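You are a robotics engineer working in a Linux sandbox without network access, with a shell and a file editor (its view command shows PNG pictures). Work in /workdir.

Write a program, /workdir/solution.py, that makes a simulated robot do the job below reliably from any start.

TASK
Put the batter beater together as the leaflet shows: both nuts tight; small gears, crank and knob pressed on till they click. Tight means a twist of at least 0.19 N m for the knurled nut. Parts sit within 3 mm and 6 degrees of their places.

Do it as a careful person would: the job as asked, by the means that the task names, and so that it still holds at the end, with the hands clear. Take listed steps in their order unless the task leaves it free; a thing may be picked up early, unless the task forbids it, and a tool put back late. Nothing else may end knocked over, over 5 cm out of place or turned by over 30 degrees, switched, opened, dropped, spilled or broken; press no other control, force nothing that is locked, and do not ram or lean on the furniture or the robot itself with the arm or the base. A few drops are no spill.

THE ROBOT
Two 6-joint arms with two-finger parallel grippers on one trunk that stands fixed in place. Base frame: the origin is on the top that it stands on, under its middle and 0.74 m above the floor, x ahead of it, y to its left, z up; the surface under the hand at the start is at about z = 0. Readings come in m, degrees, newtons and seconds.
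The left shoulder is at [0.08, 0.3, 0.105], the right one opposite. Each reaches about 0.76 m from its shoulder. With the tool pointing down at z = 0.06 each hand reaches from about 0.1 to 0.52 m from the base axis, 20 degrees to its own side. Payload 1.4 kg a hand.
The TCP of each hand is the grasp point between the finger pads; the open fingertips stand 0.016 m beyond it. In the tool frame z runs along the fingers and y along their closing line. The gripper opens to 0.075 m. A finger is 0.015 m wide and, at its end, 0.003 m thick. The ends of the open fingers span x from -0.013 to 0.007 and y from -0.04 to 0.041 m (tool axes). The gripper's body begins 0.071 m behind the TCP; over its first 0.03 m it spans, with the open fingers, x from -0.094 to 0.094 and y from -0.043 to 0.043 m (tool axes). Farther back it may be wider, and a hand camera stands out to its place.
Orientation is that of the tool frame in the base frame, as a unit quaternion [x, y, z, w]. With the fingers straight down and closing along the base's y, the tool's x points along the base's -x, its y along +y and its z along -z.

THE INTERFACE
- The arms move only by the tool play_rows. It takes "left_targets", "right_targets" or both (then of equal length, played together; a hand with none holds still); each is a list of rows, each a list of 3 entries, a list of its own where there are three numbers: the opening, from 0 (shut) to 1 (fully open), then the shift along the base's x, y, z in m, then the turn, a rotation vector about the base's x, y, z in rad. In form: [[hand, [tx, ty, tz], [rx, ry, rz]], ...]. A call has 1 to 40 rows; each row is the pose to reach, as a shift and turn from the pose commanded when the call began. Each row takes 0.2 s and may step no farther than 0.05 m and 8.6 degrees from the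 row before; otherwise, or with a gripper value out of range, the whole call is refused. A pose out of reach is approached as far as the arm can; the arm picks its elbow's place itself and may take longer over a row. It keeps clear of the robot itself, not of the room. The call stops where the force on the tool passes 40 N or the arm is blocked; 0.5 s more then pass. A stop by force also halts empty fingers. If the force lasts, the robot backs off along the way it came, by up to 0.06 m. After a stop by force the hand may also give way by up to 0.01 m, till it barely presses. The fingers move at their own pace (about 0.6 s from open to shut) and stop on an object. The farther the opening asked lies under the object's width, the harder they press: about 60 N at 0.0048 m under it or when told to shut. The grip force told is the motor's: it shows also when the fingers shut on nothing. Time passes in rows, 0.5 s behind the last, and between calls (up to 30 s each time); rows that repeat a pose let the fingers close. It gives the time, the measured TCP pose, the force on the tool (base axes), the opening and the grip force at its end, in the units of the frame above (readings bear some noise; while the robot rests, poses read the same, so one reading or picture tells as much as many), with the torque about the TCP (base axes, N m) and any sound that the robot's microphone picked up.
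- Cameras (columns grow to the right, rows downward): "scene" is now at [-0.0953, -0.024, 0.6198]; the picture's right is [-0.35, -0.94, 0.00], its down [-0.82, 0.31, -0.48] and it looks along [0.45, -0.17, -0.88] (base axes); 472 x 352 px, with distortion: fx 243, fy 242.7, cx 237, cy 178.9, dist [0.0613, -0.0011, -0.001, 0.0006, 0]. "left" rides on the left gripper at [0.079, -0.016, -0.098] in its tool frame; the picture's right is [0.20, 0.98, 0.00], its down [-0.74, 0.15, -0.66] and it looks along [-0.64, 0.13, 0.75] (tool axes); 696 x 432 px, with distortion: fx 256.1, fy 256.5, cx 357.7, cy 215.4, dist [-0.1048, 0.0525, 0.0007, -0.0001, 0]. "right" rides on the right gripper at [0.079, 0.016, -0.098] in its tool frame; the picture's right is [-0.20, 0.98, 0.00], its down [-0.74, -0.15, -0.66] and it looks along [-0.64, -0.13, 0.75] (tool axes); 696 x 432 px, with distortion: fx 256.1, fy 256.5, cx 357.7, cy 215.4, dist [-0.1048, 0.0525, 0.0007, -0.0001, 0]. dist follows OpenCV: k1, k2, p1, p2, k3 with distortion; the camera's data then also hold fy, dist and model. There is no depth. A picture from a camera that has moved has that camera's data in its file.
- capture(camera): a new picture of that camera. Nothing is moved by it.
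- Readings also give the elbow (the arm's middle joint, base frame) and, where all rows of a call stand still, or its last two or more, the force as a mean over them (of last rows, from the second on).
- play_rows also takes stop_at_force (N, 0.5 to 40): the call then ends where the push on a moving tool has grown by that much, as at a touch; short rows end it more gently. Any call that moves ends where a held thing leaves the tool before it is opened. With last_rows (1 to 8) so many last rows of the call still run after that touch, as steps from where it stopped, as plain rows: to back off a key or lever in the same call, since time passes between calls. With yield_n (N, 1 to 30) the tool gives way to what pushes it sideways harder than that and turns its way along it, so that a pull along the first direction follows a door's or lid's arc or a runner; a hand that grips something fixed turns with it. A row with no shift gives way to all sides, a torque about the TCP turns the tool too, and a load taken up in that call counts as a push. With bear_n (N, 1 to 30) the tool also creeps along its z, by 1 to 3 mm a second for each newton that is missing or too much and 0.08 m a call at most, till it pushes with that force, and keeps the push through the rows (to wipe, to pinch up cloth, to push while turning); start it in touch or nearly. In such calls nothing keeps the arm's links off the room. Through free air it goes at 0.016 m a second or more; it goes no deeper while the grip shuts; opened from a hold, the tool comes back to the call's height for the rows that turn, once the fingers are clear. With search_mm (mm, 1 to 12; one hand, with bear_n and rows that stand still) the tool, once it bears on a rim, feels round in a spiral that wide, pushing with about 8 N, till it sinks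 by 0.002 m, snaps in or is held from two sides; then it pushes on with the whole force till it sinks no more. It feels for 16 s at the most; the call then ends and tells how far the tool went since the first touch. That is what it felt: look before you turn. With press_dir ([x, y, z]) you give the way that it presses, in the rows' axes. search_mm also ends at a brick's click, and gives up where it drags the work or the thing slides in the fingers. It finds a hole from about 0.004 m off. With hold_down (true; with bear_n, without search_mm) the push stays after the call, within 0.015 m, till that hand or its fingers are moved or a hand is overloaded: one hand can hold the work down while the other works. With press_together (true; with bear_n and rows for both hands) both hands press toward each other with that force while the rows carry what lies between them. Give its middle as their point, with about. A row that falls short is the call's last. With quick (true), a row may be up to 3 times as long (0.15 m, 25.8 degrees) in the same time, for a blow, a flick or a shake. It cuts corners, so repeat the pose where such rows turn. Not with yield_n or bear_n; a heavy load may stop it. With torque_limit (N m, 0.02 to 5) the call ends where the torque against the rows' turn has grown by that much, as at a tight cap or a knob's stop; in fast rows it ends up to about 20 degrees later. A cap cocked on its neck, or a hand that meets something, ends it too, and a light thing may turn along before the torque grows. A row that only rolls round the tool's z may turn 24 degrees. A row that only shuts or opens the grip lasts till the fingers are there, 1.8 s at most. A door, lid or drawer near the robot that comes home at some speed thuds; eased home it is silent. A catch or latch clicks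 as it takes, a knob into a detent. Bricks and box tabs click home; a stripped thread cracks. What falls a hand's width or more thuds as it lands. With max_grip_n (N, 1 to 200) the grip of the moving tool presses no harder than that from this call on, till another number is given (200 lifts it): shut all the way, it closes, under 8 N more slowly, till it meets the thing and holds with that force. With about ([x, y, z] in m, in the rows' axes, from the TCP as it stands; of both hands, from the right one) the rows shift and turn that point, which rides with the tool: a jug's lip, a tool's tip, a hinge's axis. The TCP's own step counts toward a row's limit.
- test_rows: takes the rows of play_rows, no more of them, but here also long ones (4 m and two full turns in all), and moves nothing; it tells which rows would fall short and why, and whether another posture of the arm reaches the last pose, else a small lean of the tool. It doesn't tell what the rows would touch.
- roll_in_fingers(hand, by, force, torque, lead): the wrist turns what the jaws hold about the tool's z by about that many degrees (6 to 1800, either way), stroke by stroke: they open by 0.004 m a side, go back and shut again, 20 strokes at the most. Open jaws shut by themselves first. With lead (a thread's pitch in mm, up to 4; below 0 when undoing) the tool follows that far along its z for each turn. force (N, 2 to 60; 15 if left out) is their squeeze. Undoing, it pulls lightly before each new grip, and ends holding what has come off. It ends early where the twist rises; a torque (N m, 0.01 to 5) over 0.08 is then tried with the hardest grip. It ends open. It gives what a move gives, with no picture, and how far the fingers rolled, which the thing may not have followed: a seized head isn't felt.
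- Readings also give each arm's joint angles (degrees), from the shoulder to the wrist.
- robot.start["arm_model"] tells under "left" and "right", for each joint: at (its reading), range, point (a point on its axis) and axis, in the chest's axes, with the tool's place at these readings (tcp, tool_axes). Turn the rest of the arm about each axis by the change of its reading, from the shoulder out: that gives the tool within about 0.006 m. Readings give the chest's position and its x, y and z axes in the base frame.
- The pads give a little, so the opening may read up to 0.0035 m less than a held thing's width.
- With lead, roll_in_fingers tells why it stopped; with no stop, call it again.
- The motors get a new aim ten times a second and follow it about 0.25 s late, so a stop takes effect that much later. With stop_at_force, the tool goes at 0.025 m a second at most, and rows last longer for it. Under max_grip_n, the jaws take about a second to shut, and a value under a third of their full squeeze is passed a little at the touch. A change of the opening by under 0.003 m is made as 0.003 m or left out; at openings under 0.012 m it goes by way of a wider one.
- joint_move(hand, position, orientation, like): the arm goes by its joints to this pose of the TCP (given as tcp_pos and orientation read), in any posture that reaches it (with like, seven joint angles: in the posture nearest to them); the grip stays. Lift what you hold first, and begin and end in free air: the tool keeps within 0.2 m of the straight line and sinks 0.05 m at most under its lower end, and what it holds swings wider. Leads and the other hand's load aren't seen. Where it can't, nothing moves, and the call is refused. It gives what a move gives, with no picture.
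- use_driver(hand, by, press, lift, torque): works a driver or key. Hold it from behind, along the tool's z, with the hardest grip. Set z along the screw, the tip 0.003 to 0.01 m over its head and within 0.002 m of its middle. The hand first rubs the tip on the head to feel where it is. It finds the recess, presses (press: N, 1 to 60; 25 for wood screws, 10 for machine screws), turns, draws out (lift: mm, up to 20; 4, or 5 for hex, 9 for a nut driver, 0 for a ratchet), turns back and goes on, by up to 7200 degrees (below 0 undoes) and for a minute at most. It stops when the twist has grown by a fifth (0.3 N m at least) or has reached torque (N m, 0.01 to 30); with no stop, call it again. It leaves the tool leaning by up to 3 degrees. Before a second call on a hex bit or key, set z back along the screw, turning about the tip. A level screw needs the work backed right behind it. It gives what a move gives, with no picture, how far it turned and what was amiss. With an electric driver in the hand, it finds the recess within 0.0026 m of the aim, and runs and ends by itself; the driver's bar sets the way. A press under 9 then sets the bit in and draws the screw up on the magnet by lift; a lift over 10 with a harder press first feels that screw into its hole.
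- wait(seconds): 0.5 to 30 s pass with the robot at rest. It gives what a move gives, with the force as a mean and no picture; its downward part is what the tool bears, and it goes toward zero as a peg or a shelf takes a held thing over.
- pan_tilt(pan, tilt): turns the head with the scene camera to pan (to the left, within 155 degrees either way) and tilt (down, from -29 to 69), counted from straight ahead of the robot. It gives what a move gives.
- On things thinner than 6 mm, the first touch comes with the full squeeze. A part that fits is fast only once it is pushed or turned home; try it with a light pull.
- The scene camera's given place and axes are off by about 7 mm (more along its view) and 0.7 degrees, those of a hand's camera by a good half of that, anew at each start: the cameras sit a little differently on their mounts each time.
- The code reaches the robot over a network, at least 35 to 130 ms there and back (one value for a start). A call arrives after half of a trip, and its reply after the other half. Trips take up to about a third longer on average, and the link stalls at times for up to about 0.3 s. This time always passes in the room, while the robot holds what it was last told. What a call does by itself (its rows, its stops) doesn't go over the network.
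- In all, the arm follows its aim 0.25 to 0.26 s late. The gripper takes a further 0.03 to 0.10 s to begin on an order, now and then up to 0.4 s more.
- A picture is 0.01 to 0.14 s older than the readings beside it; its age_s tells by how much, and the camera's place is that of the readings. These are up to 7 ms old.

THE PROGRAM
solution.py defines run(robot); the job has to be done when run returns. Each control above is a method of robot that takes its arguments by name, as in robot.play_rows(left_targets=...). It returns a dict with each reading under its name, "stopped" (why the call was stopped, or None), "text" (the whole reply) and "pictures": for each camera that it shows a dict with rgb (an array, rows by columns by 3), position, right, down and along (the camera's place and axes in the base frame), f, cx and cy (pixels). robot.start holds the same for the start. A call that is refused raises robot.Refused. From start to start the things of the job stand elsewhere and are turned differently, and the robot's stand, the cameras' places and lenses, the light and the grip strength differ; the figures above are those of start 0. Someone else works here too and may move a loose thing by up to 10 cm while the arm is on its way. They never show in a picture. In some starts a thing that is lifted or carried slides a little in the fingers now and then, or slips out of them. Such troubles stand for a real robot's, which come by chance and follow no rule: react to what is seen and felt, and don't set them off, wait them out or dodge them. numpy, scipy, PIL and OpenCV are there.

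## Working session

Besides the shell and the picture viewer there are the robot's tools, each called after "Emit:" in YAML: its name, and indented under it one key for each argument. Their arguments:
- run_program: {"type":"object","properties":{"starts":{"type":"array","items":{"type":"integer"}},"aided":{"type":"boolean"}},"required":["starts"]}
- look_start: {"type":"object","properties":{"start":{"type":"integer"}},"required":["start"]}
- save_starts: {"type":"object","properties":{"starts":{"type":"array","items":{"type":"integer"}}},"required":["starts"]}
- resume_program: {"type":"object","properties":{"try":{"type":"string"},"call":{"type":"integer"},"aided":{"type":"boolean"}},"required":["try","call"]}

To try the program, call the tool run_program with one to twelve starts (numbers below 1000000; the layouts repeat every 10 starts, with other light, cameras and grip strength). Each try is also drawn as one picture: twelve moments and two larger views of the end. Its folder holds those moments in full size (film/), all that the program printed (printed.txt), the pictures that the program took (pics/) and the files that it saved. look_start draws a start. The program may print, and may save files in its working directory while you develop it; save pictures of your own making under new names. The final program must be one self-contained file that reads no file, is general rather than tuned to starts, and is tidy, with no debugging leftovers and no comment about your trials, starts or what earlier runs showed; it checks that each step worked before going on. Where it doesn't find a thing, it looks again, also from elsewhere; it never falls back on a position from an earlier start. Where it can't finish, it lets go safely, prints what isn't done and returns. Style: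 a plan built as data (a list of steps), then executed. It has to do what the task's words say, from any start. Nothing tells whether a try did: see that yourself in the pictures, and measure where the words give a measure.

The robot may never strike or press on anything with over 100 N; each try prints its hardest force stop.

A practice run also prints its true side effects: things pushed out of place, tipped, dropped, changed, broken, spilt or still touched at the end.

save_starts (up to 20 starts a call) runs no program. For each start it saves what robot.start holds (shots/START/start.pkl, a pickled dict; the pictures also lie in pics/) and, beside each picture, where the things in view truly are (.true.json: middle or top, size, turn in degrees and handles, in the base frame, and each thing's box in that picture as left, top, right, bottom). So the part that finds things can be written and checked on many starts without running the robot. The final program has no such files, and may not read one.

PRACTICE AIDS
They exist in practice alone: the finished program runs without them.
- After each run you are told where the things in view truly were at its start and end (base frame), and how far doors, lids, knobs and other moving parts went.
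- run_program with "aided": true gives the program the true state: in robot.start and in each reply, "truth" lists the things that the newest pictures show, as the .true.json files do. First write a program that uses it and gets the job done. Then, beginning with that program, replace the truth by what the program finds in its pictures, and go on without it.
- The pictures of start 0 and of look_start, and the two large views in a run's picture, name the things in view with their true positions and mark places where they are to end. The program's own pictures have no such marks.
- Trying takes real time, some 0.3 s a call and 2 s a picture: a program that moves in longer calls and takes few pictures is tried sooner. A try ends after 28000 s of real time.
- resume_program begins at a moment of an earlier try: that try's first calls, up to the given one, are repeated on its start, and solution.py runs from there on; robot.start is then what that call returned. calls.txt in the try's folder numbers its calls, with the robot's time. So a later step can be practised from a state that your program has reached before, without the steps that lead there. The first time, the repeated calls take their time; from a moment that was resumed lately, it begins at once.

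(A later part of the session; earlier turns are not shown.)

View /workdir/v/s0.png

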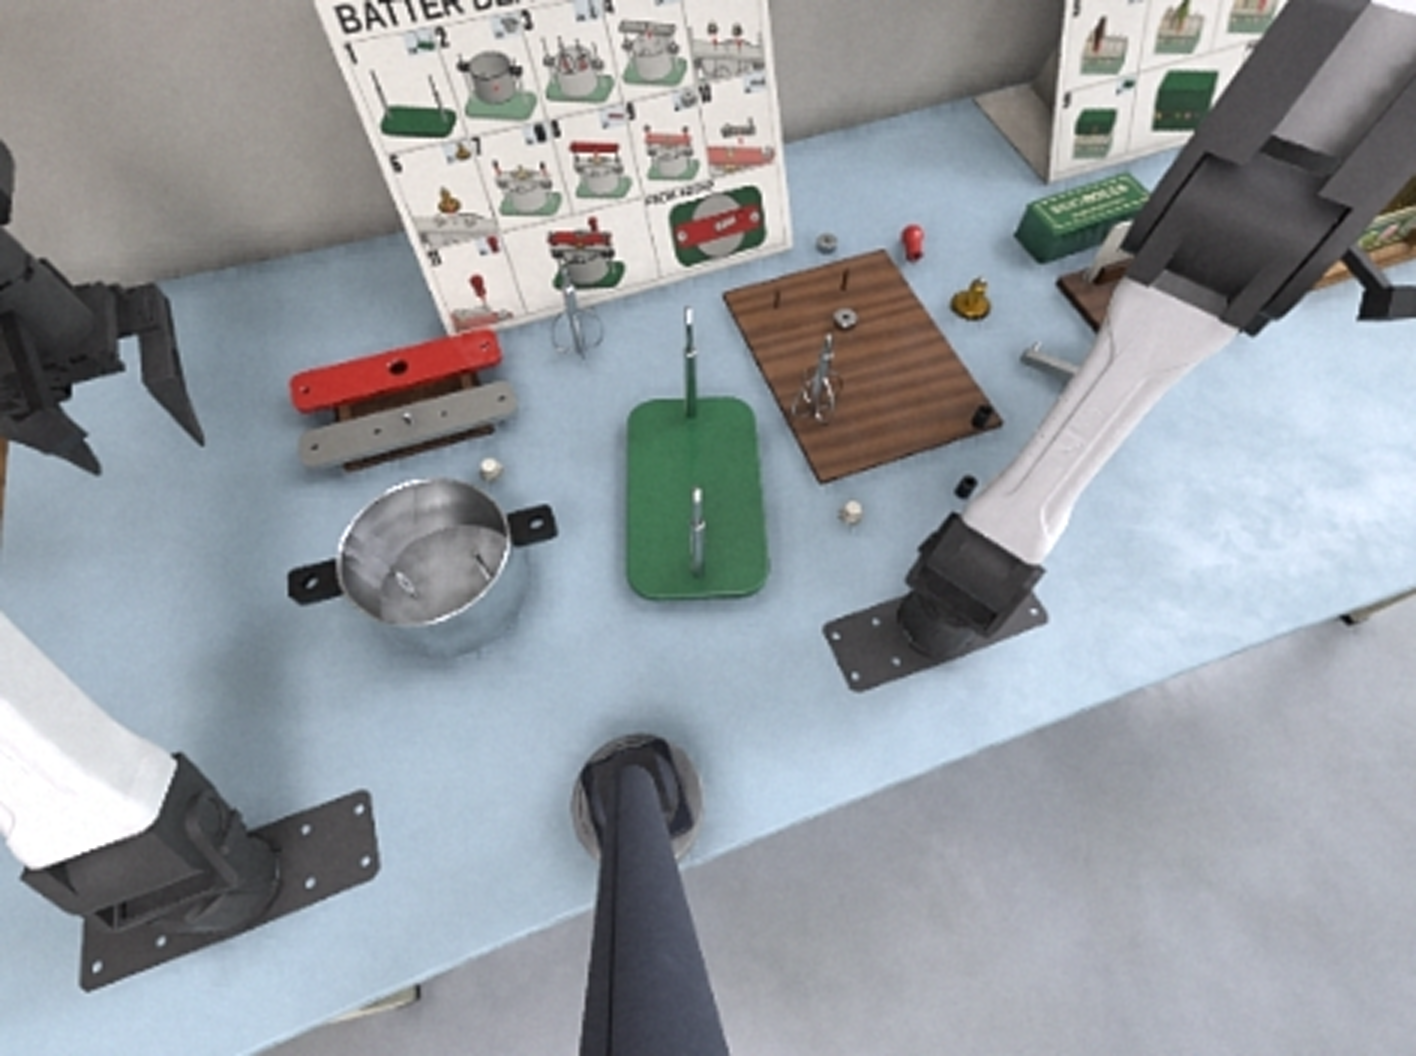

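View /workdir/v/grid0.png

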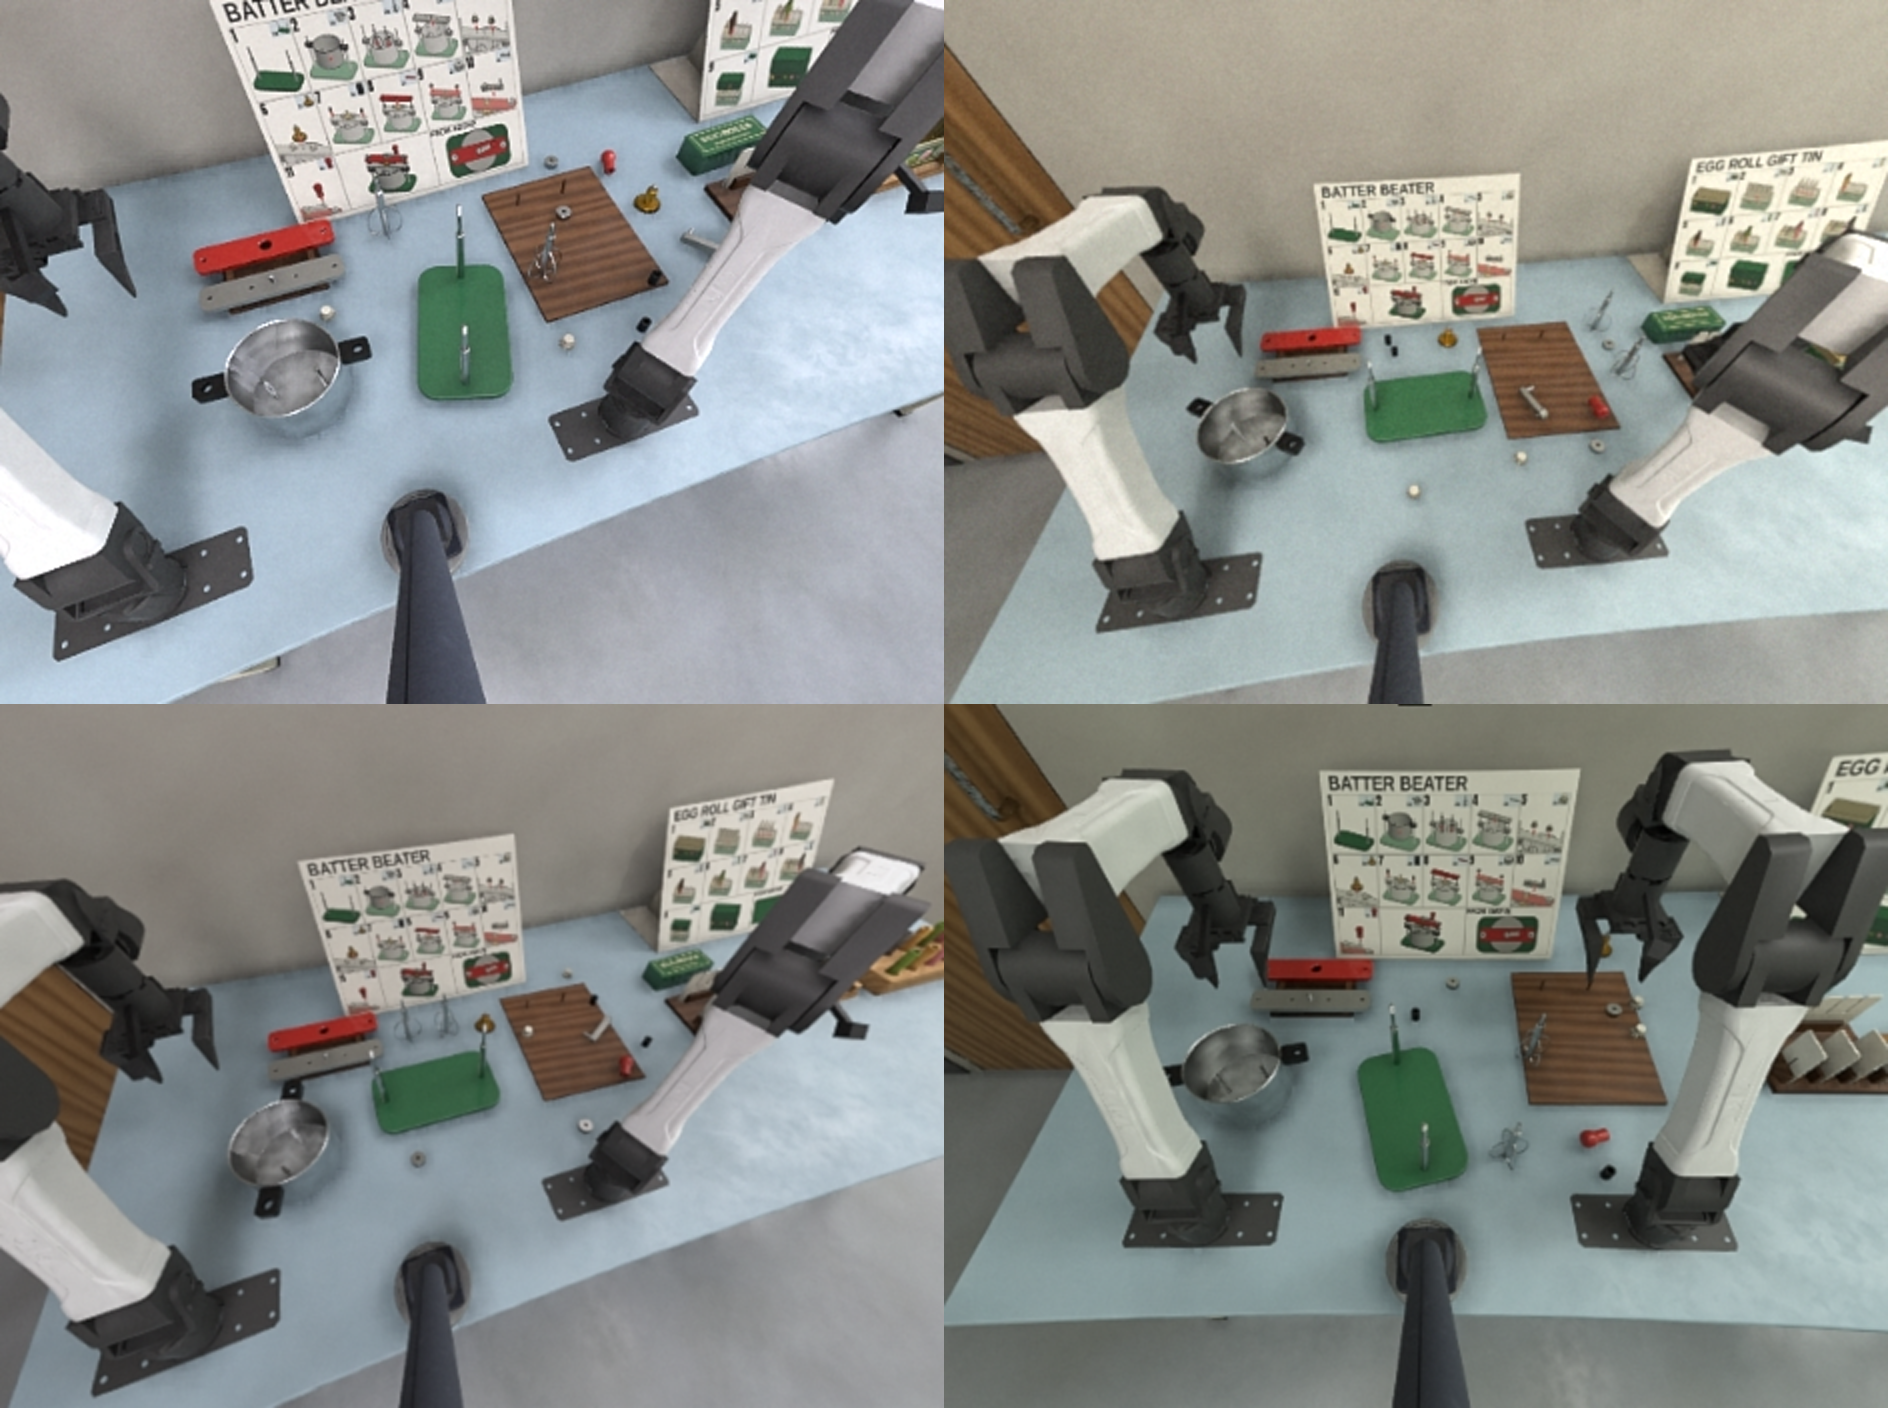

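View /workdir/v/grid4.png

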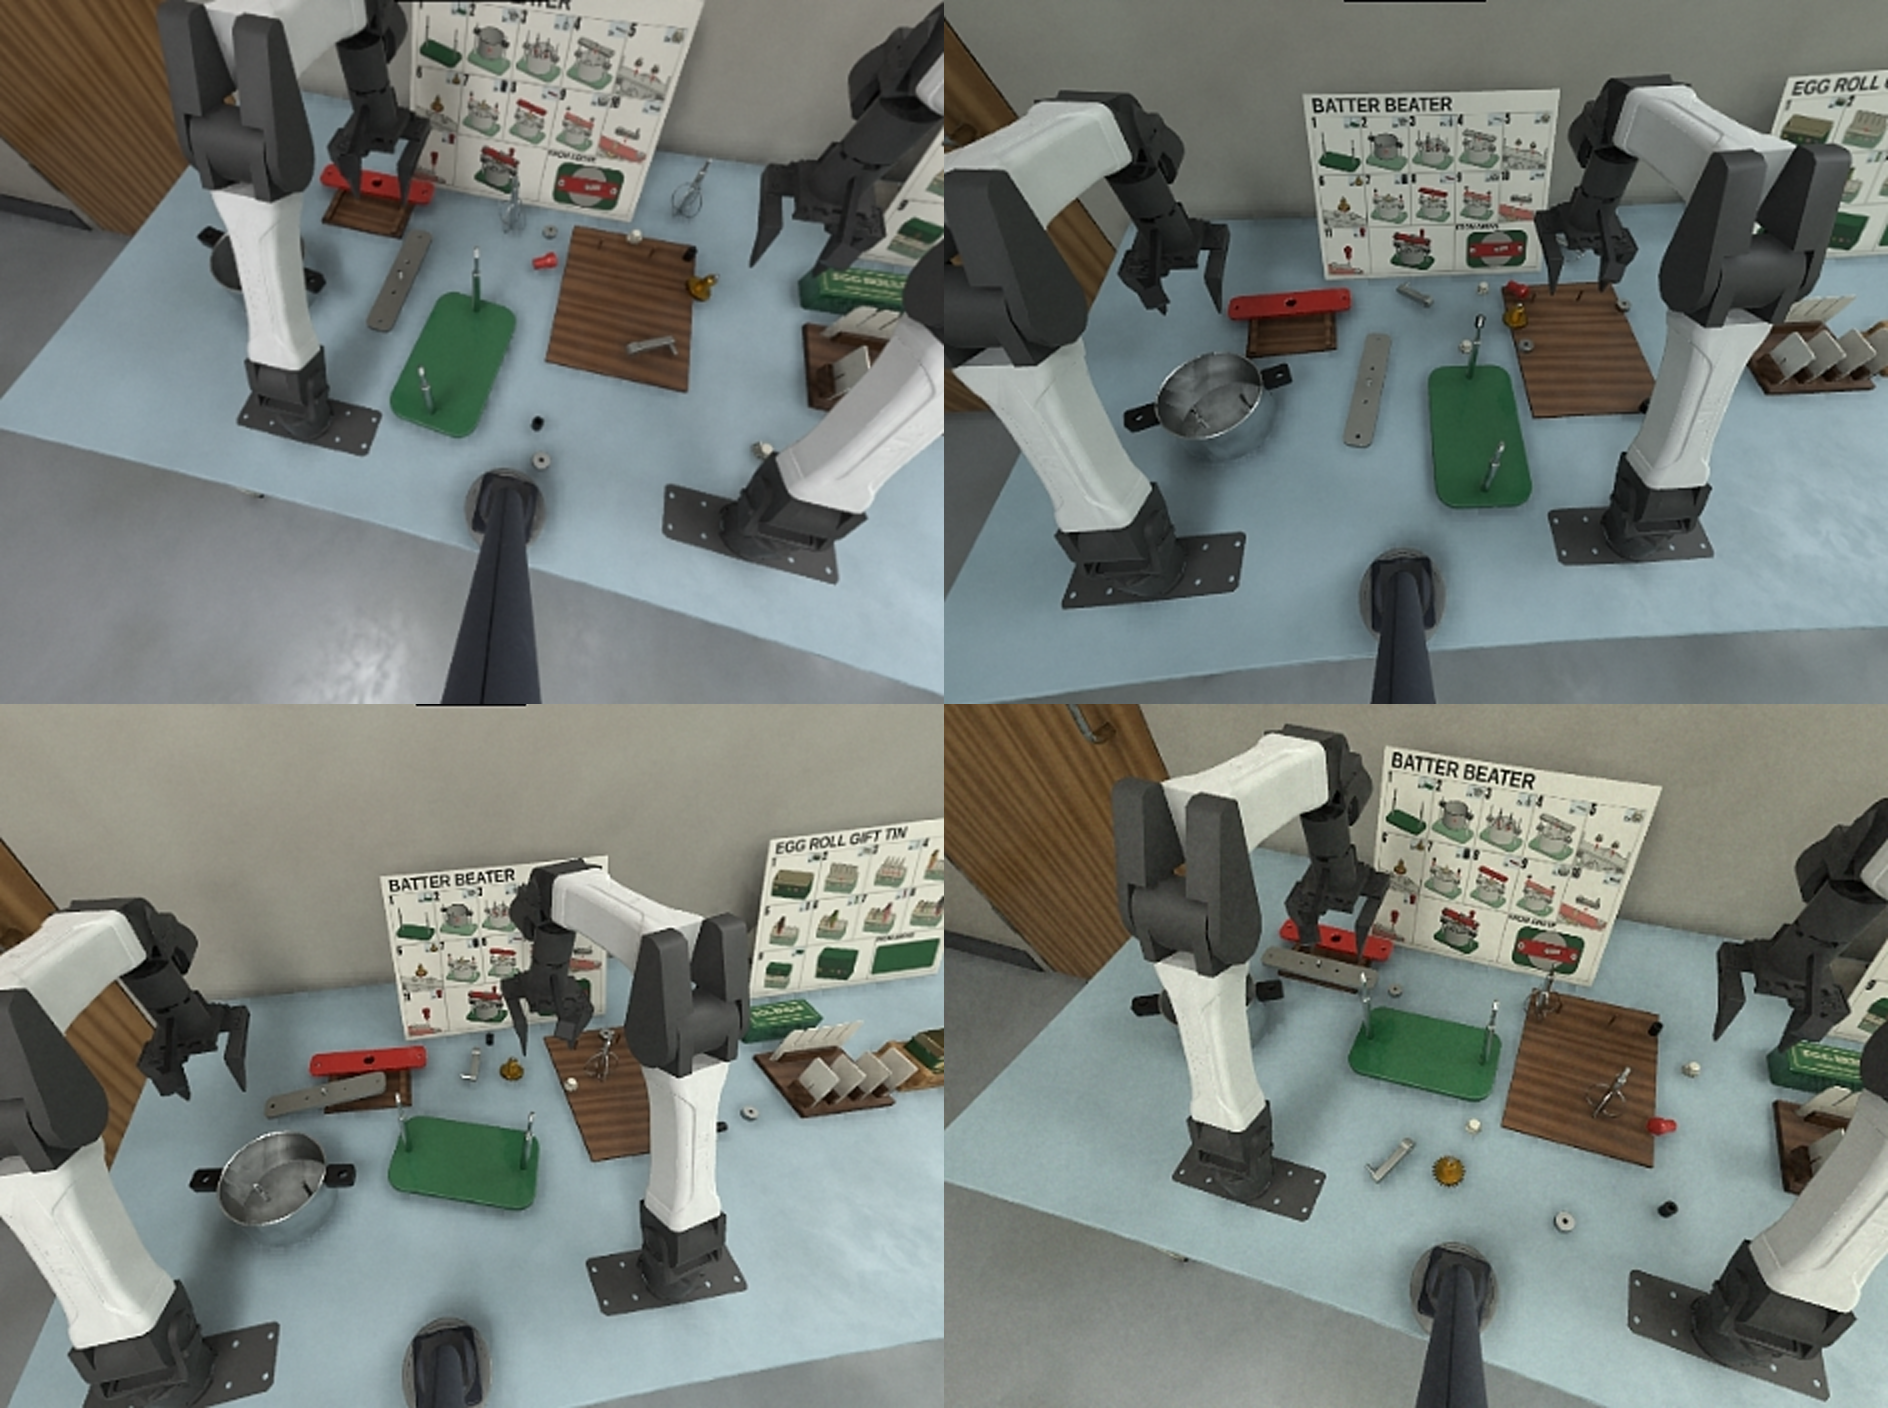

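View /workdir/v/grid8.png

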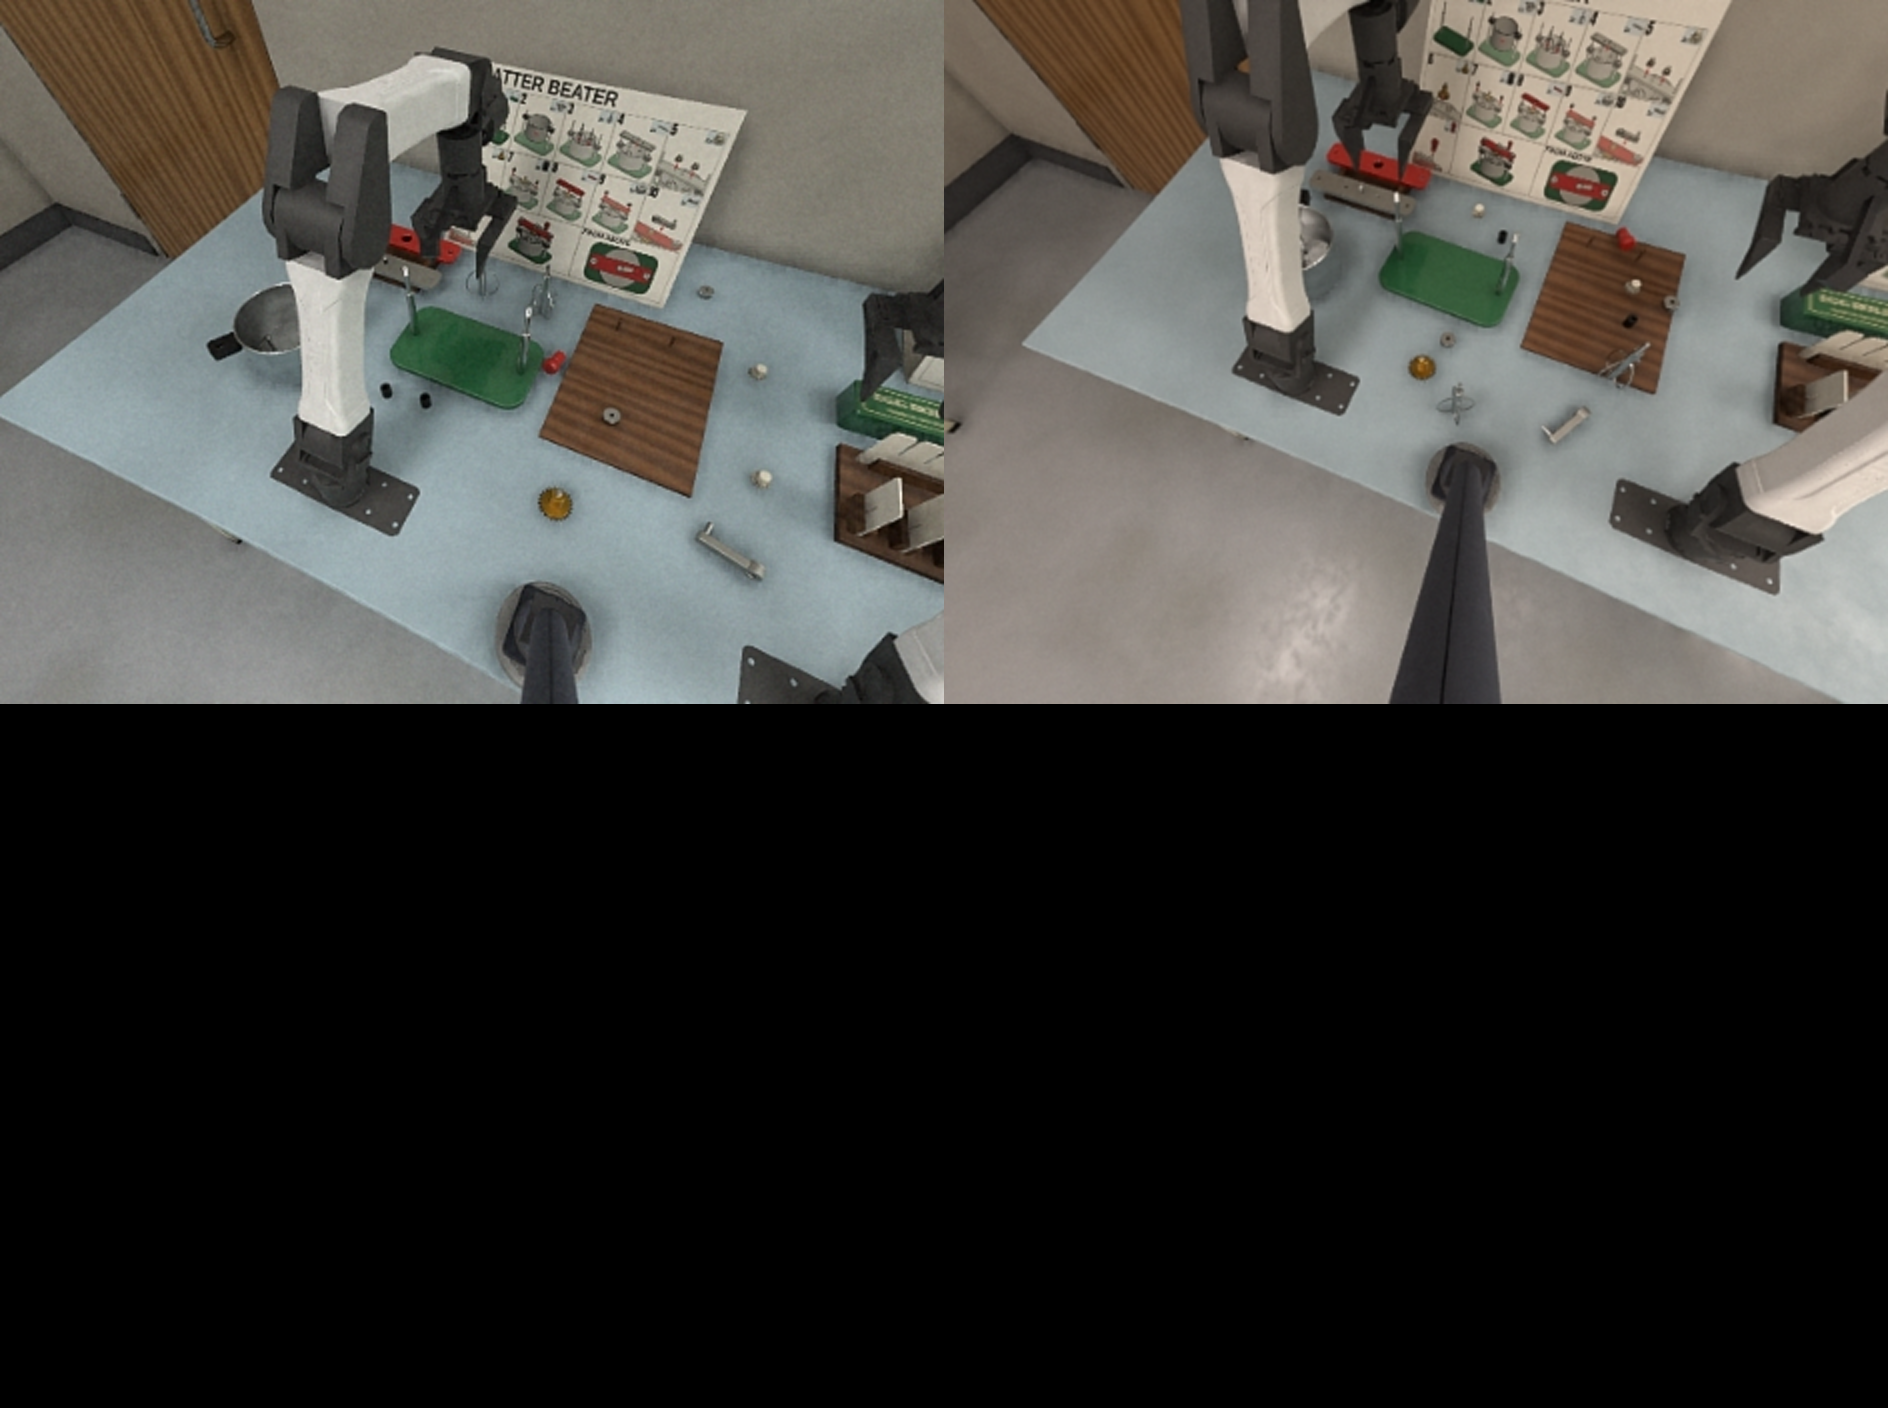

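```bash
cd /workdir; mkdir -p dev; cat > dev/kin.py <<'EOF'
import numpy as np
from scipy.spatial.transform import Rotation as Rot
def rv(v): return Rot.from_rotvec(v).as_matrix()
def Rx(d): return rv([np.radians(d),0,0])
def Ry(d): return rv([0,np.radians(d),0])
def Rz(d): return rv([0,0,np.radians(d)])
DOWN=np.diag([-1.,1,-1])
def tool(yaw,pitch=0,side=0): return Rz(yaw)@Rx(side)@Ry(-pitch)@DOWN
IDX=[0,1,3,4,5,6]
class Kin:
    def __init__(s,m):
        s.at=np.array(m['at'])[IDX]; s.rng=np.array(m['range'])[IDX]
        s.pt=np.array(m['point'])[IDX]+[0,0,.105]; s.ax=np.array(m['axis'])[IDX]
        s.ax/=np.linalg.norm(s.ax,axis=1)[:,None]
        s.p0=np.array(m['tcp'])+[0,0,.105]; s.R0=np.array(m['tool_axes']).T
    def fk(s,q):
        R=np.eye(3);t=np.zeros(3);A=[];P=[]
        for i in range(6):
            A.append(R@s.ax[i]);P.append(R@s.pt[i]+t)
            r=rv(s.ax[i]*np.radians(q[i]-s.at[i]))
            t=R@(s.pt[i]-r@s.pt[i])+t;R=R@r
        return R@s.p0+t,R@s.R0,np.array(A),np.array(P)
    def ik(s,p,R,q=None):
        q=s.at.copy() if q is None else np.array(q,float)
        for _ in range(80):
            pp,RR,A,P=s.fk(q)
            e=np.r_[p-pp,.2*Rot.from_matrix(R@RR.T).as_rotvec()]
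            if np.linalg.norm(e)<1e-5:break
            J=np.vstack([np.cross(A,pp-P).T,.2*A.T])
            d=np.linalg.solve(J.T@J+1e-5*np.eye(6),J.T@e)
            d*=min(1,.4/abs(d).max())
            q=np.clip(q+np.degrees(d),s.rng[:,0],s.rng[:,1])
        return q,np.linalg.norm(e)
EOF
cat > dev/ex1.py <<'EOF'
import time,pickle
def run(robot):
    K={h:Kin(robot.start['arm_model'][h]) for h in('left','right')}
    def go(h,p,R):
        q,e=K[h].ik(np.array(p),R)
        t=time.time()
        try:
            r=robot.joint_move(hand=h,position=list(map(float,p)),orientation=Rot.from_matrix(R).as_quat().tolist())
        except robot.Refused as ex:
            print('refused',p,ex);return
        print(h,p,q.round(1),round(e,4),'->',r[h+'_tcp_pos'],r[h+'_joint angles'],r['stopped'],r['time_s'],round(time.time()-t,2))
        return r
    def cap(h):
        t=time.time();r=robot.capture(camera=h);print('cap',round(time.time()-t,2),r['time_s'] if 'time_s' in r else None);return r
    r=robot.play_rows(right_targets=[[1,[0,0,.03],[0,0,0]],[1,[0,0,.05],[0,0,0]]])
    print(r['text']);print(list(r.keys()),list(r['pictures'].keys()))
    print(r.get('truth'))
    r=go('right',[.35,-.35,.28],tool(20,40));print(r['text'])
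    r=cap('right');print(r['text'],list(r.keys()))
    for y in(-.27,-.17,-.07,0.0):
        for z in(.32,.22):
            go('right',[.55,y,z],tool(10,35));cap('right')
    go('right',[.55,-.2,.13],tool(10,30));cap('right')
    go('right',[.45,-.25,.3],tool(10,35));cap('right')
EOF
cat dev/kin.py dev/ex1.py > solution.py
```

```text
(no output)
```

Emit:
run_program:
  starts: [0]
  aided: true

```text
start 0: the program ran to its end; ended at 8 s after 23 calls; force stops 0; side effects: none; picture: runs/002_start0/film.png
truly, at the start (base frame, m): beater stand middle [0.264, -0.14, 0.082], turned -18.0 degrees; beating pot middle [0.246, 0.104, 0.043], turned -92.0 degrees; gear bridge middle [0.432, 0.105, 0.029], turned -90.0 degrees; drive gear middle [0.395, -0.526, 0.023], turned -6.0 degrees; gear cover middle [0.508, 0.105, 0.021], turned -90.0 degrees; wire beater middle [0.314, -0.292, 0.065], turned 141.0 degrees; spacer sleeve middle [0.175, -0.394, 0.011], turned -179.0 degrees; wire beater middle [0.491, -0.085, 0.057], turned 42.0 degrees; spacer sleeve middle [0.242, -0.447, 0.019], turned 54.0 degrees; crank arm middle [0.282, -0.569, 0.009], turned 34.0 degrees; crank knob middle [0.503, -0.505, 0.012], turned -98.0 degrees; small gear middle [0.36, 0.044, 0.009], turned 173.0 degrees; knurled nut middle [0.417, -0.375, 0.014], turned -174.0 degrees; small gear middle [0.189, -0.276, 0.009], turned 15.0 degrees; knurled nut middle [0.545, -0.412, 0.006], turned -141.0 degrees; short divider middle [0.288, -0.652, 0.051], turned 0.0 degrees
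truly, at the end (base frame, m): beater stand middle [0.264, -0.14, 0.082], turned -18.0 degrees; beating pot middle [0.246, 0.104, 0.043], turned -92.0 degrees; gear bridge middle [0.432, 0.105, 0.029], turned -90.0 degrees; gear cover middle [0.508, 0.105, 0.021], turned -90.0 degrees; wire beater middle [0.314, -0.292, 0.065], turned 141.0 degrees; wire beater middle [0.491, -0.085, 0.057], turned 42.0 degrees; crank arm middle [0.282, -0.569, 0.009], turned 34.0 degrees; crank knob middle [0.503, -0.505, 0.012], turned -98.0 degrees; small gear middle [0.36, 0.044, 0.009], turned 173.0 degrees; knurled nut middle [0.417, -0.375, 0.014], turned -174.0 degrees; small gear middle [0.189, -0.276, 0.009], turned 15.0 degrees; knurled nut middle [0.545, -0.412, 0.006], turned -141.0 degrees; plate rest middle [0.47, 0.105, 0.009], turned -90.0 degrees; leaflet middle [0.647, -0.16, 0.133], turned -89.0 degrees; beater parts board middle [0.373, -0.368, 0.018], turned -90.0 degrees
mall gear', 'centre': [0.189, -0.276, 0.009], 'size': [0.024, 0.024, 0.018], 'yaw': 15.0, 'tilt': 0, 'foot_top_z': [0.0, 0.019]}, {'name': 'knurled nut', 'centre': [0.545, -0.412, 0.006], 'size': [0.024, 0.024, 0.012], 'yaw': -141.0, 'tilt': 0, 'foot_top_z': [0.0, 0.012]}, {'name': 'short divider', 'centre': [0.288, -0.652, 0.051], 'size': [0.049, 0.002, 0.077], 'yaw': 0.0, 'tilt': 0, 'foot_top_z': [0.012, 0.089]}]
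right [0.35, -0.35, 0.28] [-18.7  -9.1  81.3  74.6  66.3 -31.6] 0.0 -> [0.35, -0.3518, 0.2797] [-18.9, -8.7, 0.0, 80.9, 75.0, 66.6, -32.0] None 2.3 0.78
time_s: 2.3
left_tcp_pos: [0.3987, 0.2946, 0.1161]
left_orientation: [-0.001, 1.0, -0.005, -0.002]
left_contact_force: [-1.0, -0.5, 0.5]
left_moment: [-0.01, 0.0, -0.02]
left_finger_gap: 0.0749
left_grip_force: 0.1
left_joint angles: [0.5, 25.0, 0.0, 76.0, 79.2, 89.4, 0.7]
left_elbow: [0.1922, 0.2991, 0.344]
right_tcp_pos: [0.35, -0.3518, 0.2797]
right_orientation: [-0.164, 0.927, 0.057, 0.333]
right_contact_force: [0.6, -2.0, 0.5]
right_moment: [0.01, 0.02, 0.03]
right_finger_gap: 0.0749
right_grip_force: 0.1
right_joint angles: [-18.9, -8.7, 0.0, 80.9, 75.0, 66.6, -32.0]
right_elbow: [0.0409, -0.294, 0.3661]
chest position: [0.0001, 0.0001, 0.1051]
chest axes: [[1.0, 0.0, 0.0], [0.0, 1.0, 0.0], [0.0, 0.0, 1.0]]
head pan, tilt: [-20.4, 61.4]
cap 0.81 None
taken ['stopped', 'text', 'taken', 'truth', 'pictures']
refused [0.55, -0.27, 0.32] it found no way there; nothing moved
cap 0.6 None
right [0.55, -0.27, 0.22] [ 2.6 33.8 42.2 69.3 85.8 -6.1] 0.0 -> [0.5499, -0.2691, 0.2252] [2.6, 33.4, 0.0, 41.8, 69.3, 85.2, -6.4] None 3.8 0.79
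cap 0.61 None
refused [0.55, -0.17, 0.32] it found no way there; nothing moved
cap 0.51 None
right [0.55, -0.17, 0.22] [15.5 41.8 28.2 75.1 93.1  4.5] 0.0 -> [0.5495, -0.1673, 0.2224] [15.6, 41.0, 0.0, 29.4, 74.2, 92.6, 4.2] None 5.0 0.46
cap 0.58 None
refused [0.55, -0.07, 0.32] it found no way there; nothing moved
cap 0.58 None
refused [0.55, -0.07, 0.22] it found no way there; nothing moved
cap 0.47 None
refused [0.55, 0.0, 0.32] it found no way there; nothing moved
cap 0.48 None
refused [0.55, 0.0, 0.22] it found no way there; nothing moved
cap 0.46 None
right [0.55, -0.2, 0.13] [11.7 34.2 61.1 54.6 90.8  1.5] 0.0 -> [0.5506, -0.1999, 0.1263] [11.9, 34.7, 0.0, 61.2, 54.5, 91.4, 1.7] None 7.0 0.7
cap 0.56 None
right [0.45, -0.25, 0.3] [ 6.8 18.  44.6 82.4 88.2 -2.6] 0.0 -> [0.4492, -0.2509, 0.3111] [6.9, 16.9, 0.0, 44.0, 81.8, 88.8, -2.3] None 8.1 0.5
cap 0.56 None
```

```bash
cd /workdir; ls runs/002_start0 runs/002_start0/pics; head -c 1800 runs/002_start0/printed.txt; cat runs/002_start0/calls.txt | cut -c1-150 | head -8
```

```text
runs/002_start0:
calls.txt
film
film.png
pics
printed.txt
solution.py

runs/002_start0/pics:
000_left.json
000_left.png
000_right.json
000_right.png
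000_scene.json
000_scene.png
003_right.json
003_right.png
005_right.json
005_right.png
007_right.json
007_right.png
009_right.json
009_right.png
012_right.json
012_right.png
014_right.json
014_right.png
016_right.json
016_right.png
018_right.json
018_right.png
020_right.json
020_right.png
022_right.json
022_right.png
024_right.json
024_right.png
time_s: 1.0
left_tcp_pos: [0.3987, 0.2945, 0.1161]
left_orientation: [-0.001, 1.0, -0.005, -0.002]
left_contact_force: [-0.3, -0.6, -0.4]
left_moment: [0.01, 0.01, 0.01]
left_finger_gap: 0.0749
left_grip_force: 0.0
left_joint angles: [0.5, 25.0, 0.0, 76.0, 79.2, 89.4, 0.7]
left_elbow: [0.1922, 0.2991, 0.344]
right_tcp_pos: [0.1912, -0.6285, 0.1621]
right_orientation: [0.002, 1.0, -0.01, 0.007]
right_contact_force: [-1.0, 0.4, 0.0]
right_moment: [-0.02, -0.02, 0.04]
right_finger_gap: 0.0749
right_grip_force: 0.2
right_joint angles: [-62.0, 22.3, 0.0, 69.1, 87.2, 89.8, -61.8]
right_elbow: [0.116, -0.4059, 0.3489]
right hand out of reach, approached as far as the arm can: row 2 (row 2: joint 4 at its end (1 is at the shoulder); short by 0.006 m and 0.0 degrees)
right joints allow a turn about the tool's z of: [10.0, -50.0]
chest position: [0.0001, 0.0001, 0.1051]
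chest axes: [[1.0, 0.0, 0.0], [0.0, 1.0, 0.0], [0.0, 0.0, 1.0]]
head pan, tilt: [-20.4, 61.4]
['stopped', 'text', 'time_s', 'left_tcp_pos', 'left_orientation', 'left_contact_force', 'left_moment', 'left_finger_gap', 'left_grip_force', 'left_joint angles', 'left_elbow', 'right_tcp_pos', 'right_orientation', 'right_contact_force', 'right_moment', 'right_finger_gap', 'right_grip_force', 'right_joint angles', 'right_elbow', 'right hand out of reach, approached as far as the arm can', "right joints allow a turn about the tool's z of", 'chest position', 'chest axes', 'head pan, tilt', 'truth', 'pictures'] []
[{'name': 'beater stand', 'centre': [0.264, -0.14, 0.082], 'size': [0.23, 0.135, 0.164], 'yaw': -18.0, 'tilt': 0, 'foot_top_z': [0.0, 0.164]}, {'name': 'beating pot', 'centre': [0.246, 0.104, 0.043], 'size': [0.215, 0.134, 0.085], 'yaw': -92.0, 'tilt': 0, 'foot_top_z': [0.0, 0.085]}, {'name': 'gear bridge', 'centre'1 1.0 s play_rows
2 2.3 s joint_move
3 2.3 s capture
4 2.5 s capture
5 3.8 s joint_move
6 3.9 s capture
7 4.1 s capture
8 5.0 s joint_move
```

```bash
cd /workdir; cat > dev/mont.py <<'EOF'
import sys,cv2,numpy as np,os
def mont(files,out,cols=2,s=1.0,crop=None,lab=True):
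    g=[]
    for f in files:
        i=cv2.imread(f) if isinstance(f,str) else f
        if crop: i=i[crop[1]:crop[3],crop[0]:crop[2]]
        i=cv2.resize(i,None,fx=s,fy=s,interpolation=cv2.INTER_CUBIC if s>1 else cv2.INTER_AREA)
        if lab and isinstance(f,str): cv2.putText(i,os.path.basename(f)[:-4],(3,14),0,.45,(0,255,255),1)
        g.append(i)
    H=max(i.shape[0] for i in g);W=max(i.shape[1] for i in g)
    g=[cv2.copyMakeBorder(i,0,H-i.shape[0],0,W-i.shape[1],0) for i in g]
    while len(g)%cols: g.append(g[0]*0)
    cv2.imwrite(out,np.vstack([np.hstack(g[k:k+cols]) for k in range(0,len(g),cols)]))
if __name__=='__main__':
    a=sys.argv[1:]
    crop=None if a[3]=='-' else list(map(int,a[3].split(',')))
    mont(a[4:],a[0],int(a[1]),float(a[2]),crop)
EOF
P=runs/002_start0/pics; python3 dev/mont.py v/a.png 2 1.3 - $P/007_right.png $P/012_right.png $P/022_right.png $P/024_right.png
```

```text
(no output)
```

View /workdir/v/a.png

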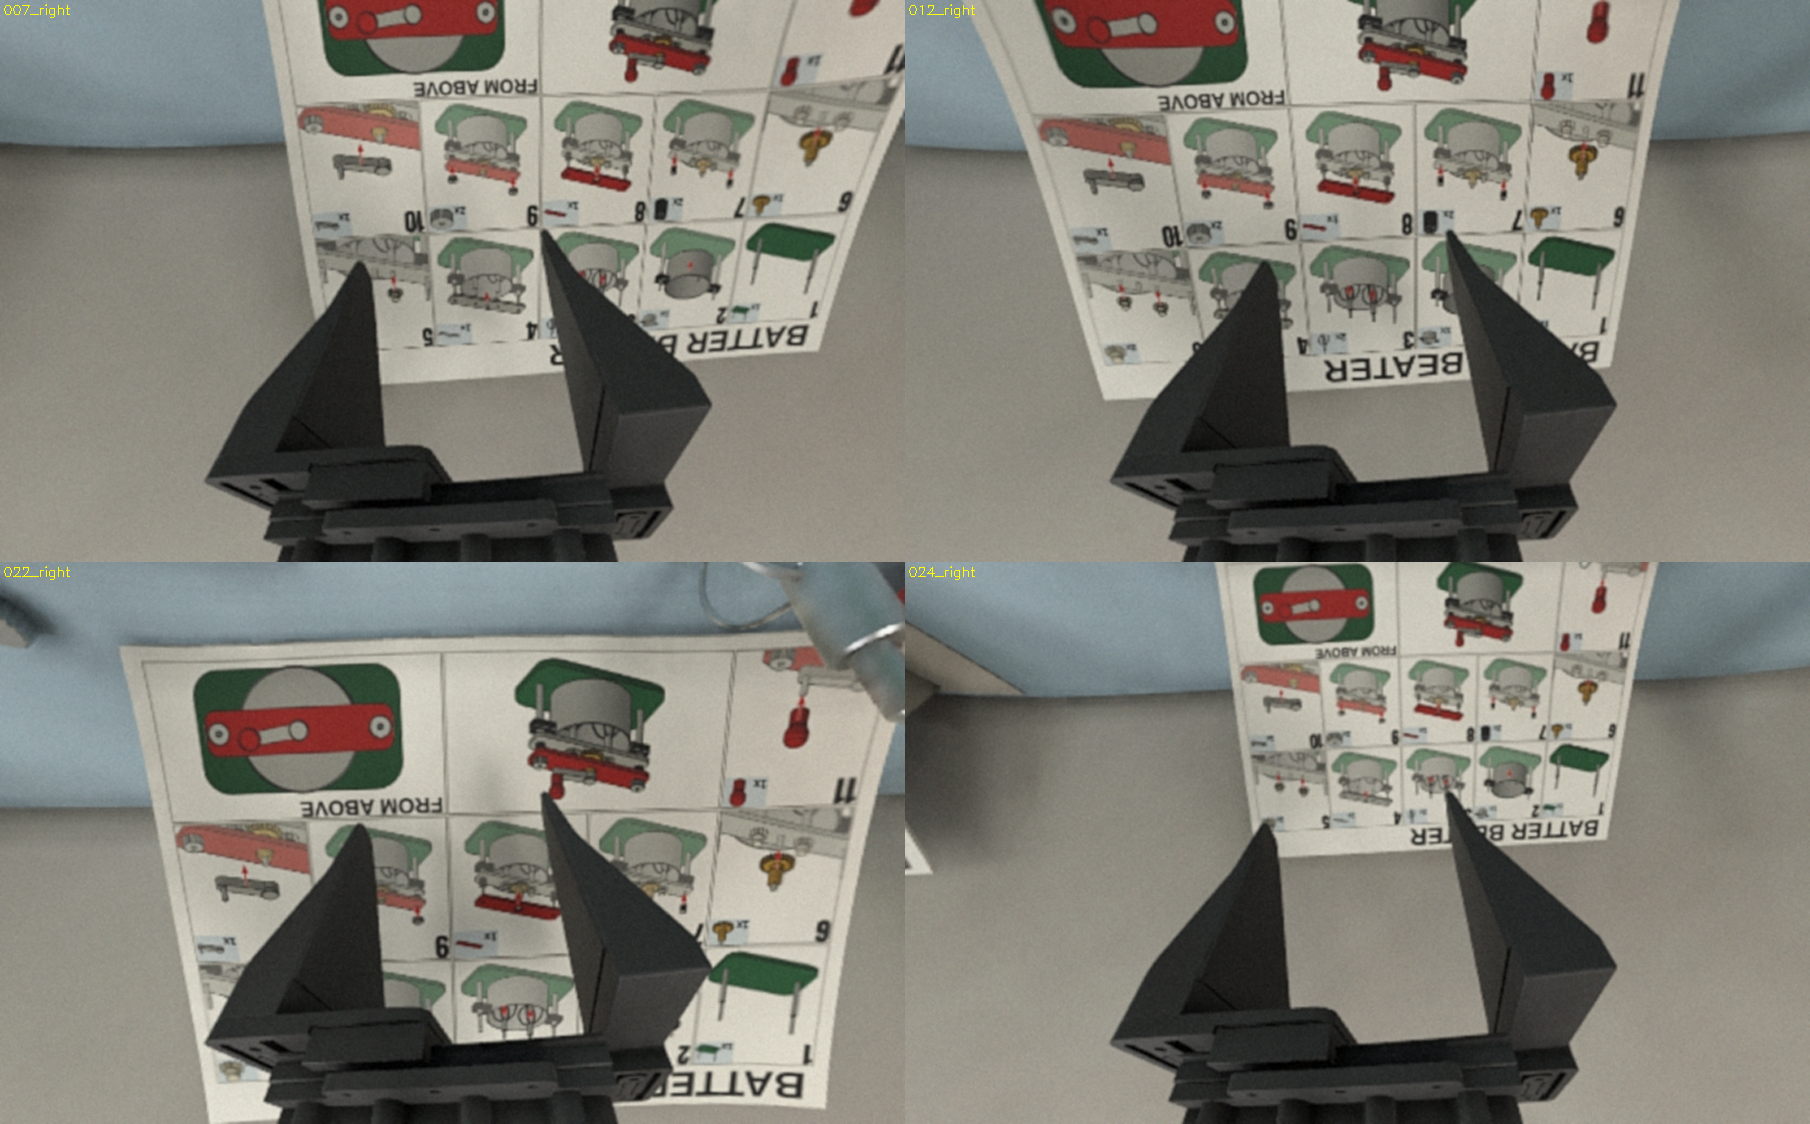

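```bash
cd /workdir; python3 -c "
import cv2,numpy as np
P='runs/002_start0/pics/'
a=cv2.imread(P+'022_right.png')[60:400,100:696][::-1,::-1]
b=cv2.imread(P+'012_right.png')[0:300,60:620][::-1,::-1]
a=cv2.resize(a,None,fx=2.6,fy=2.6,interpolation=cv2.INTER_CUBIC)
b=cv2.resize(b,(a.shape[1],int(a.shape[1]*b.shape[0]/b.shape[1])),interpolation=cv2.INTER_CUBIC)
cv2.imwrite('v/a.png',np.vstack([b[:650],a[200:]]))"
```

```text
(no output)
```

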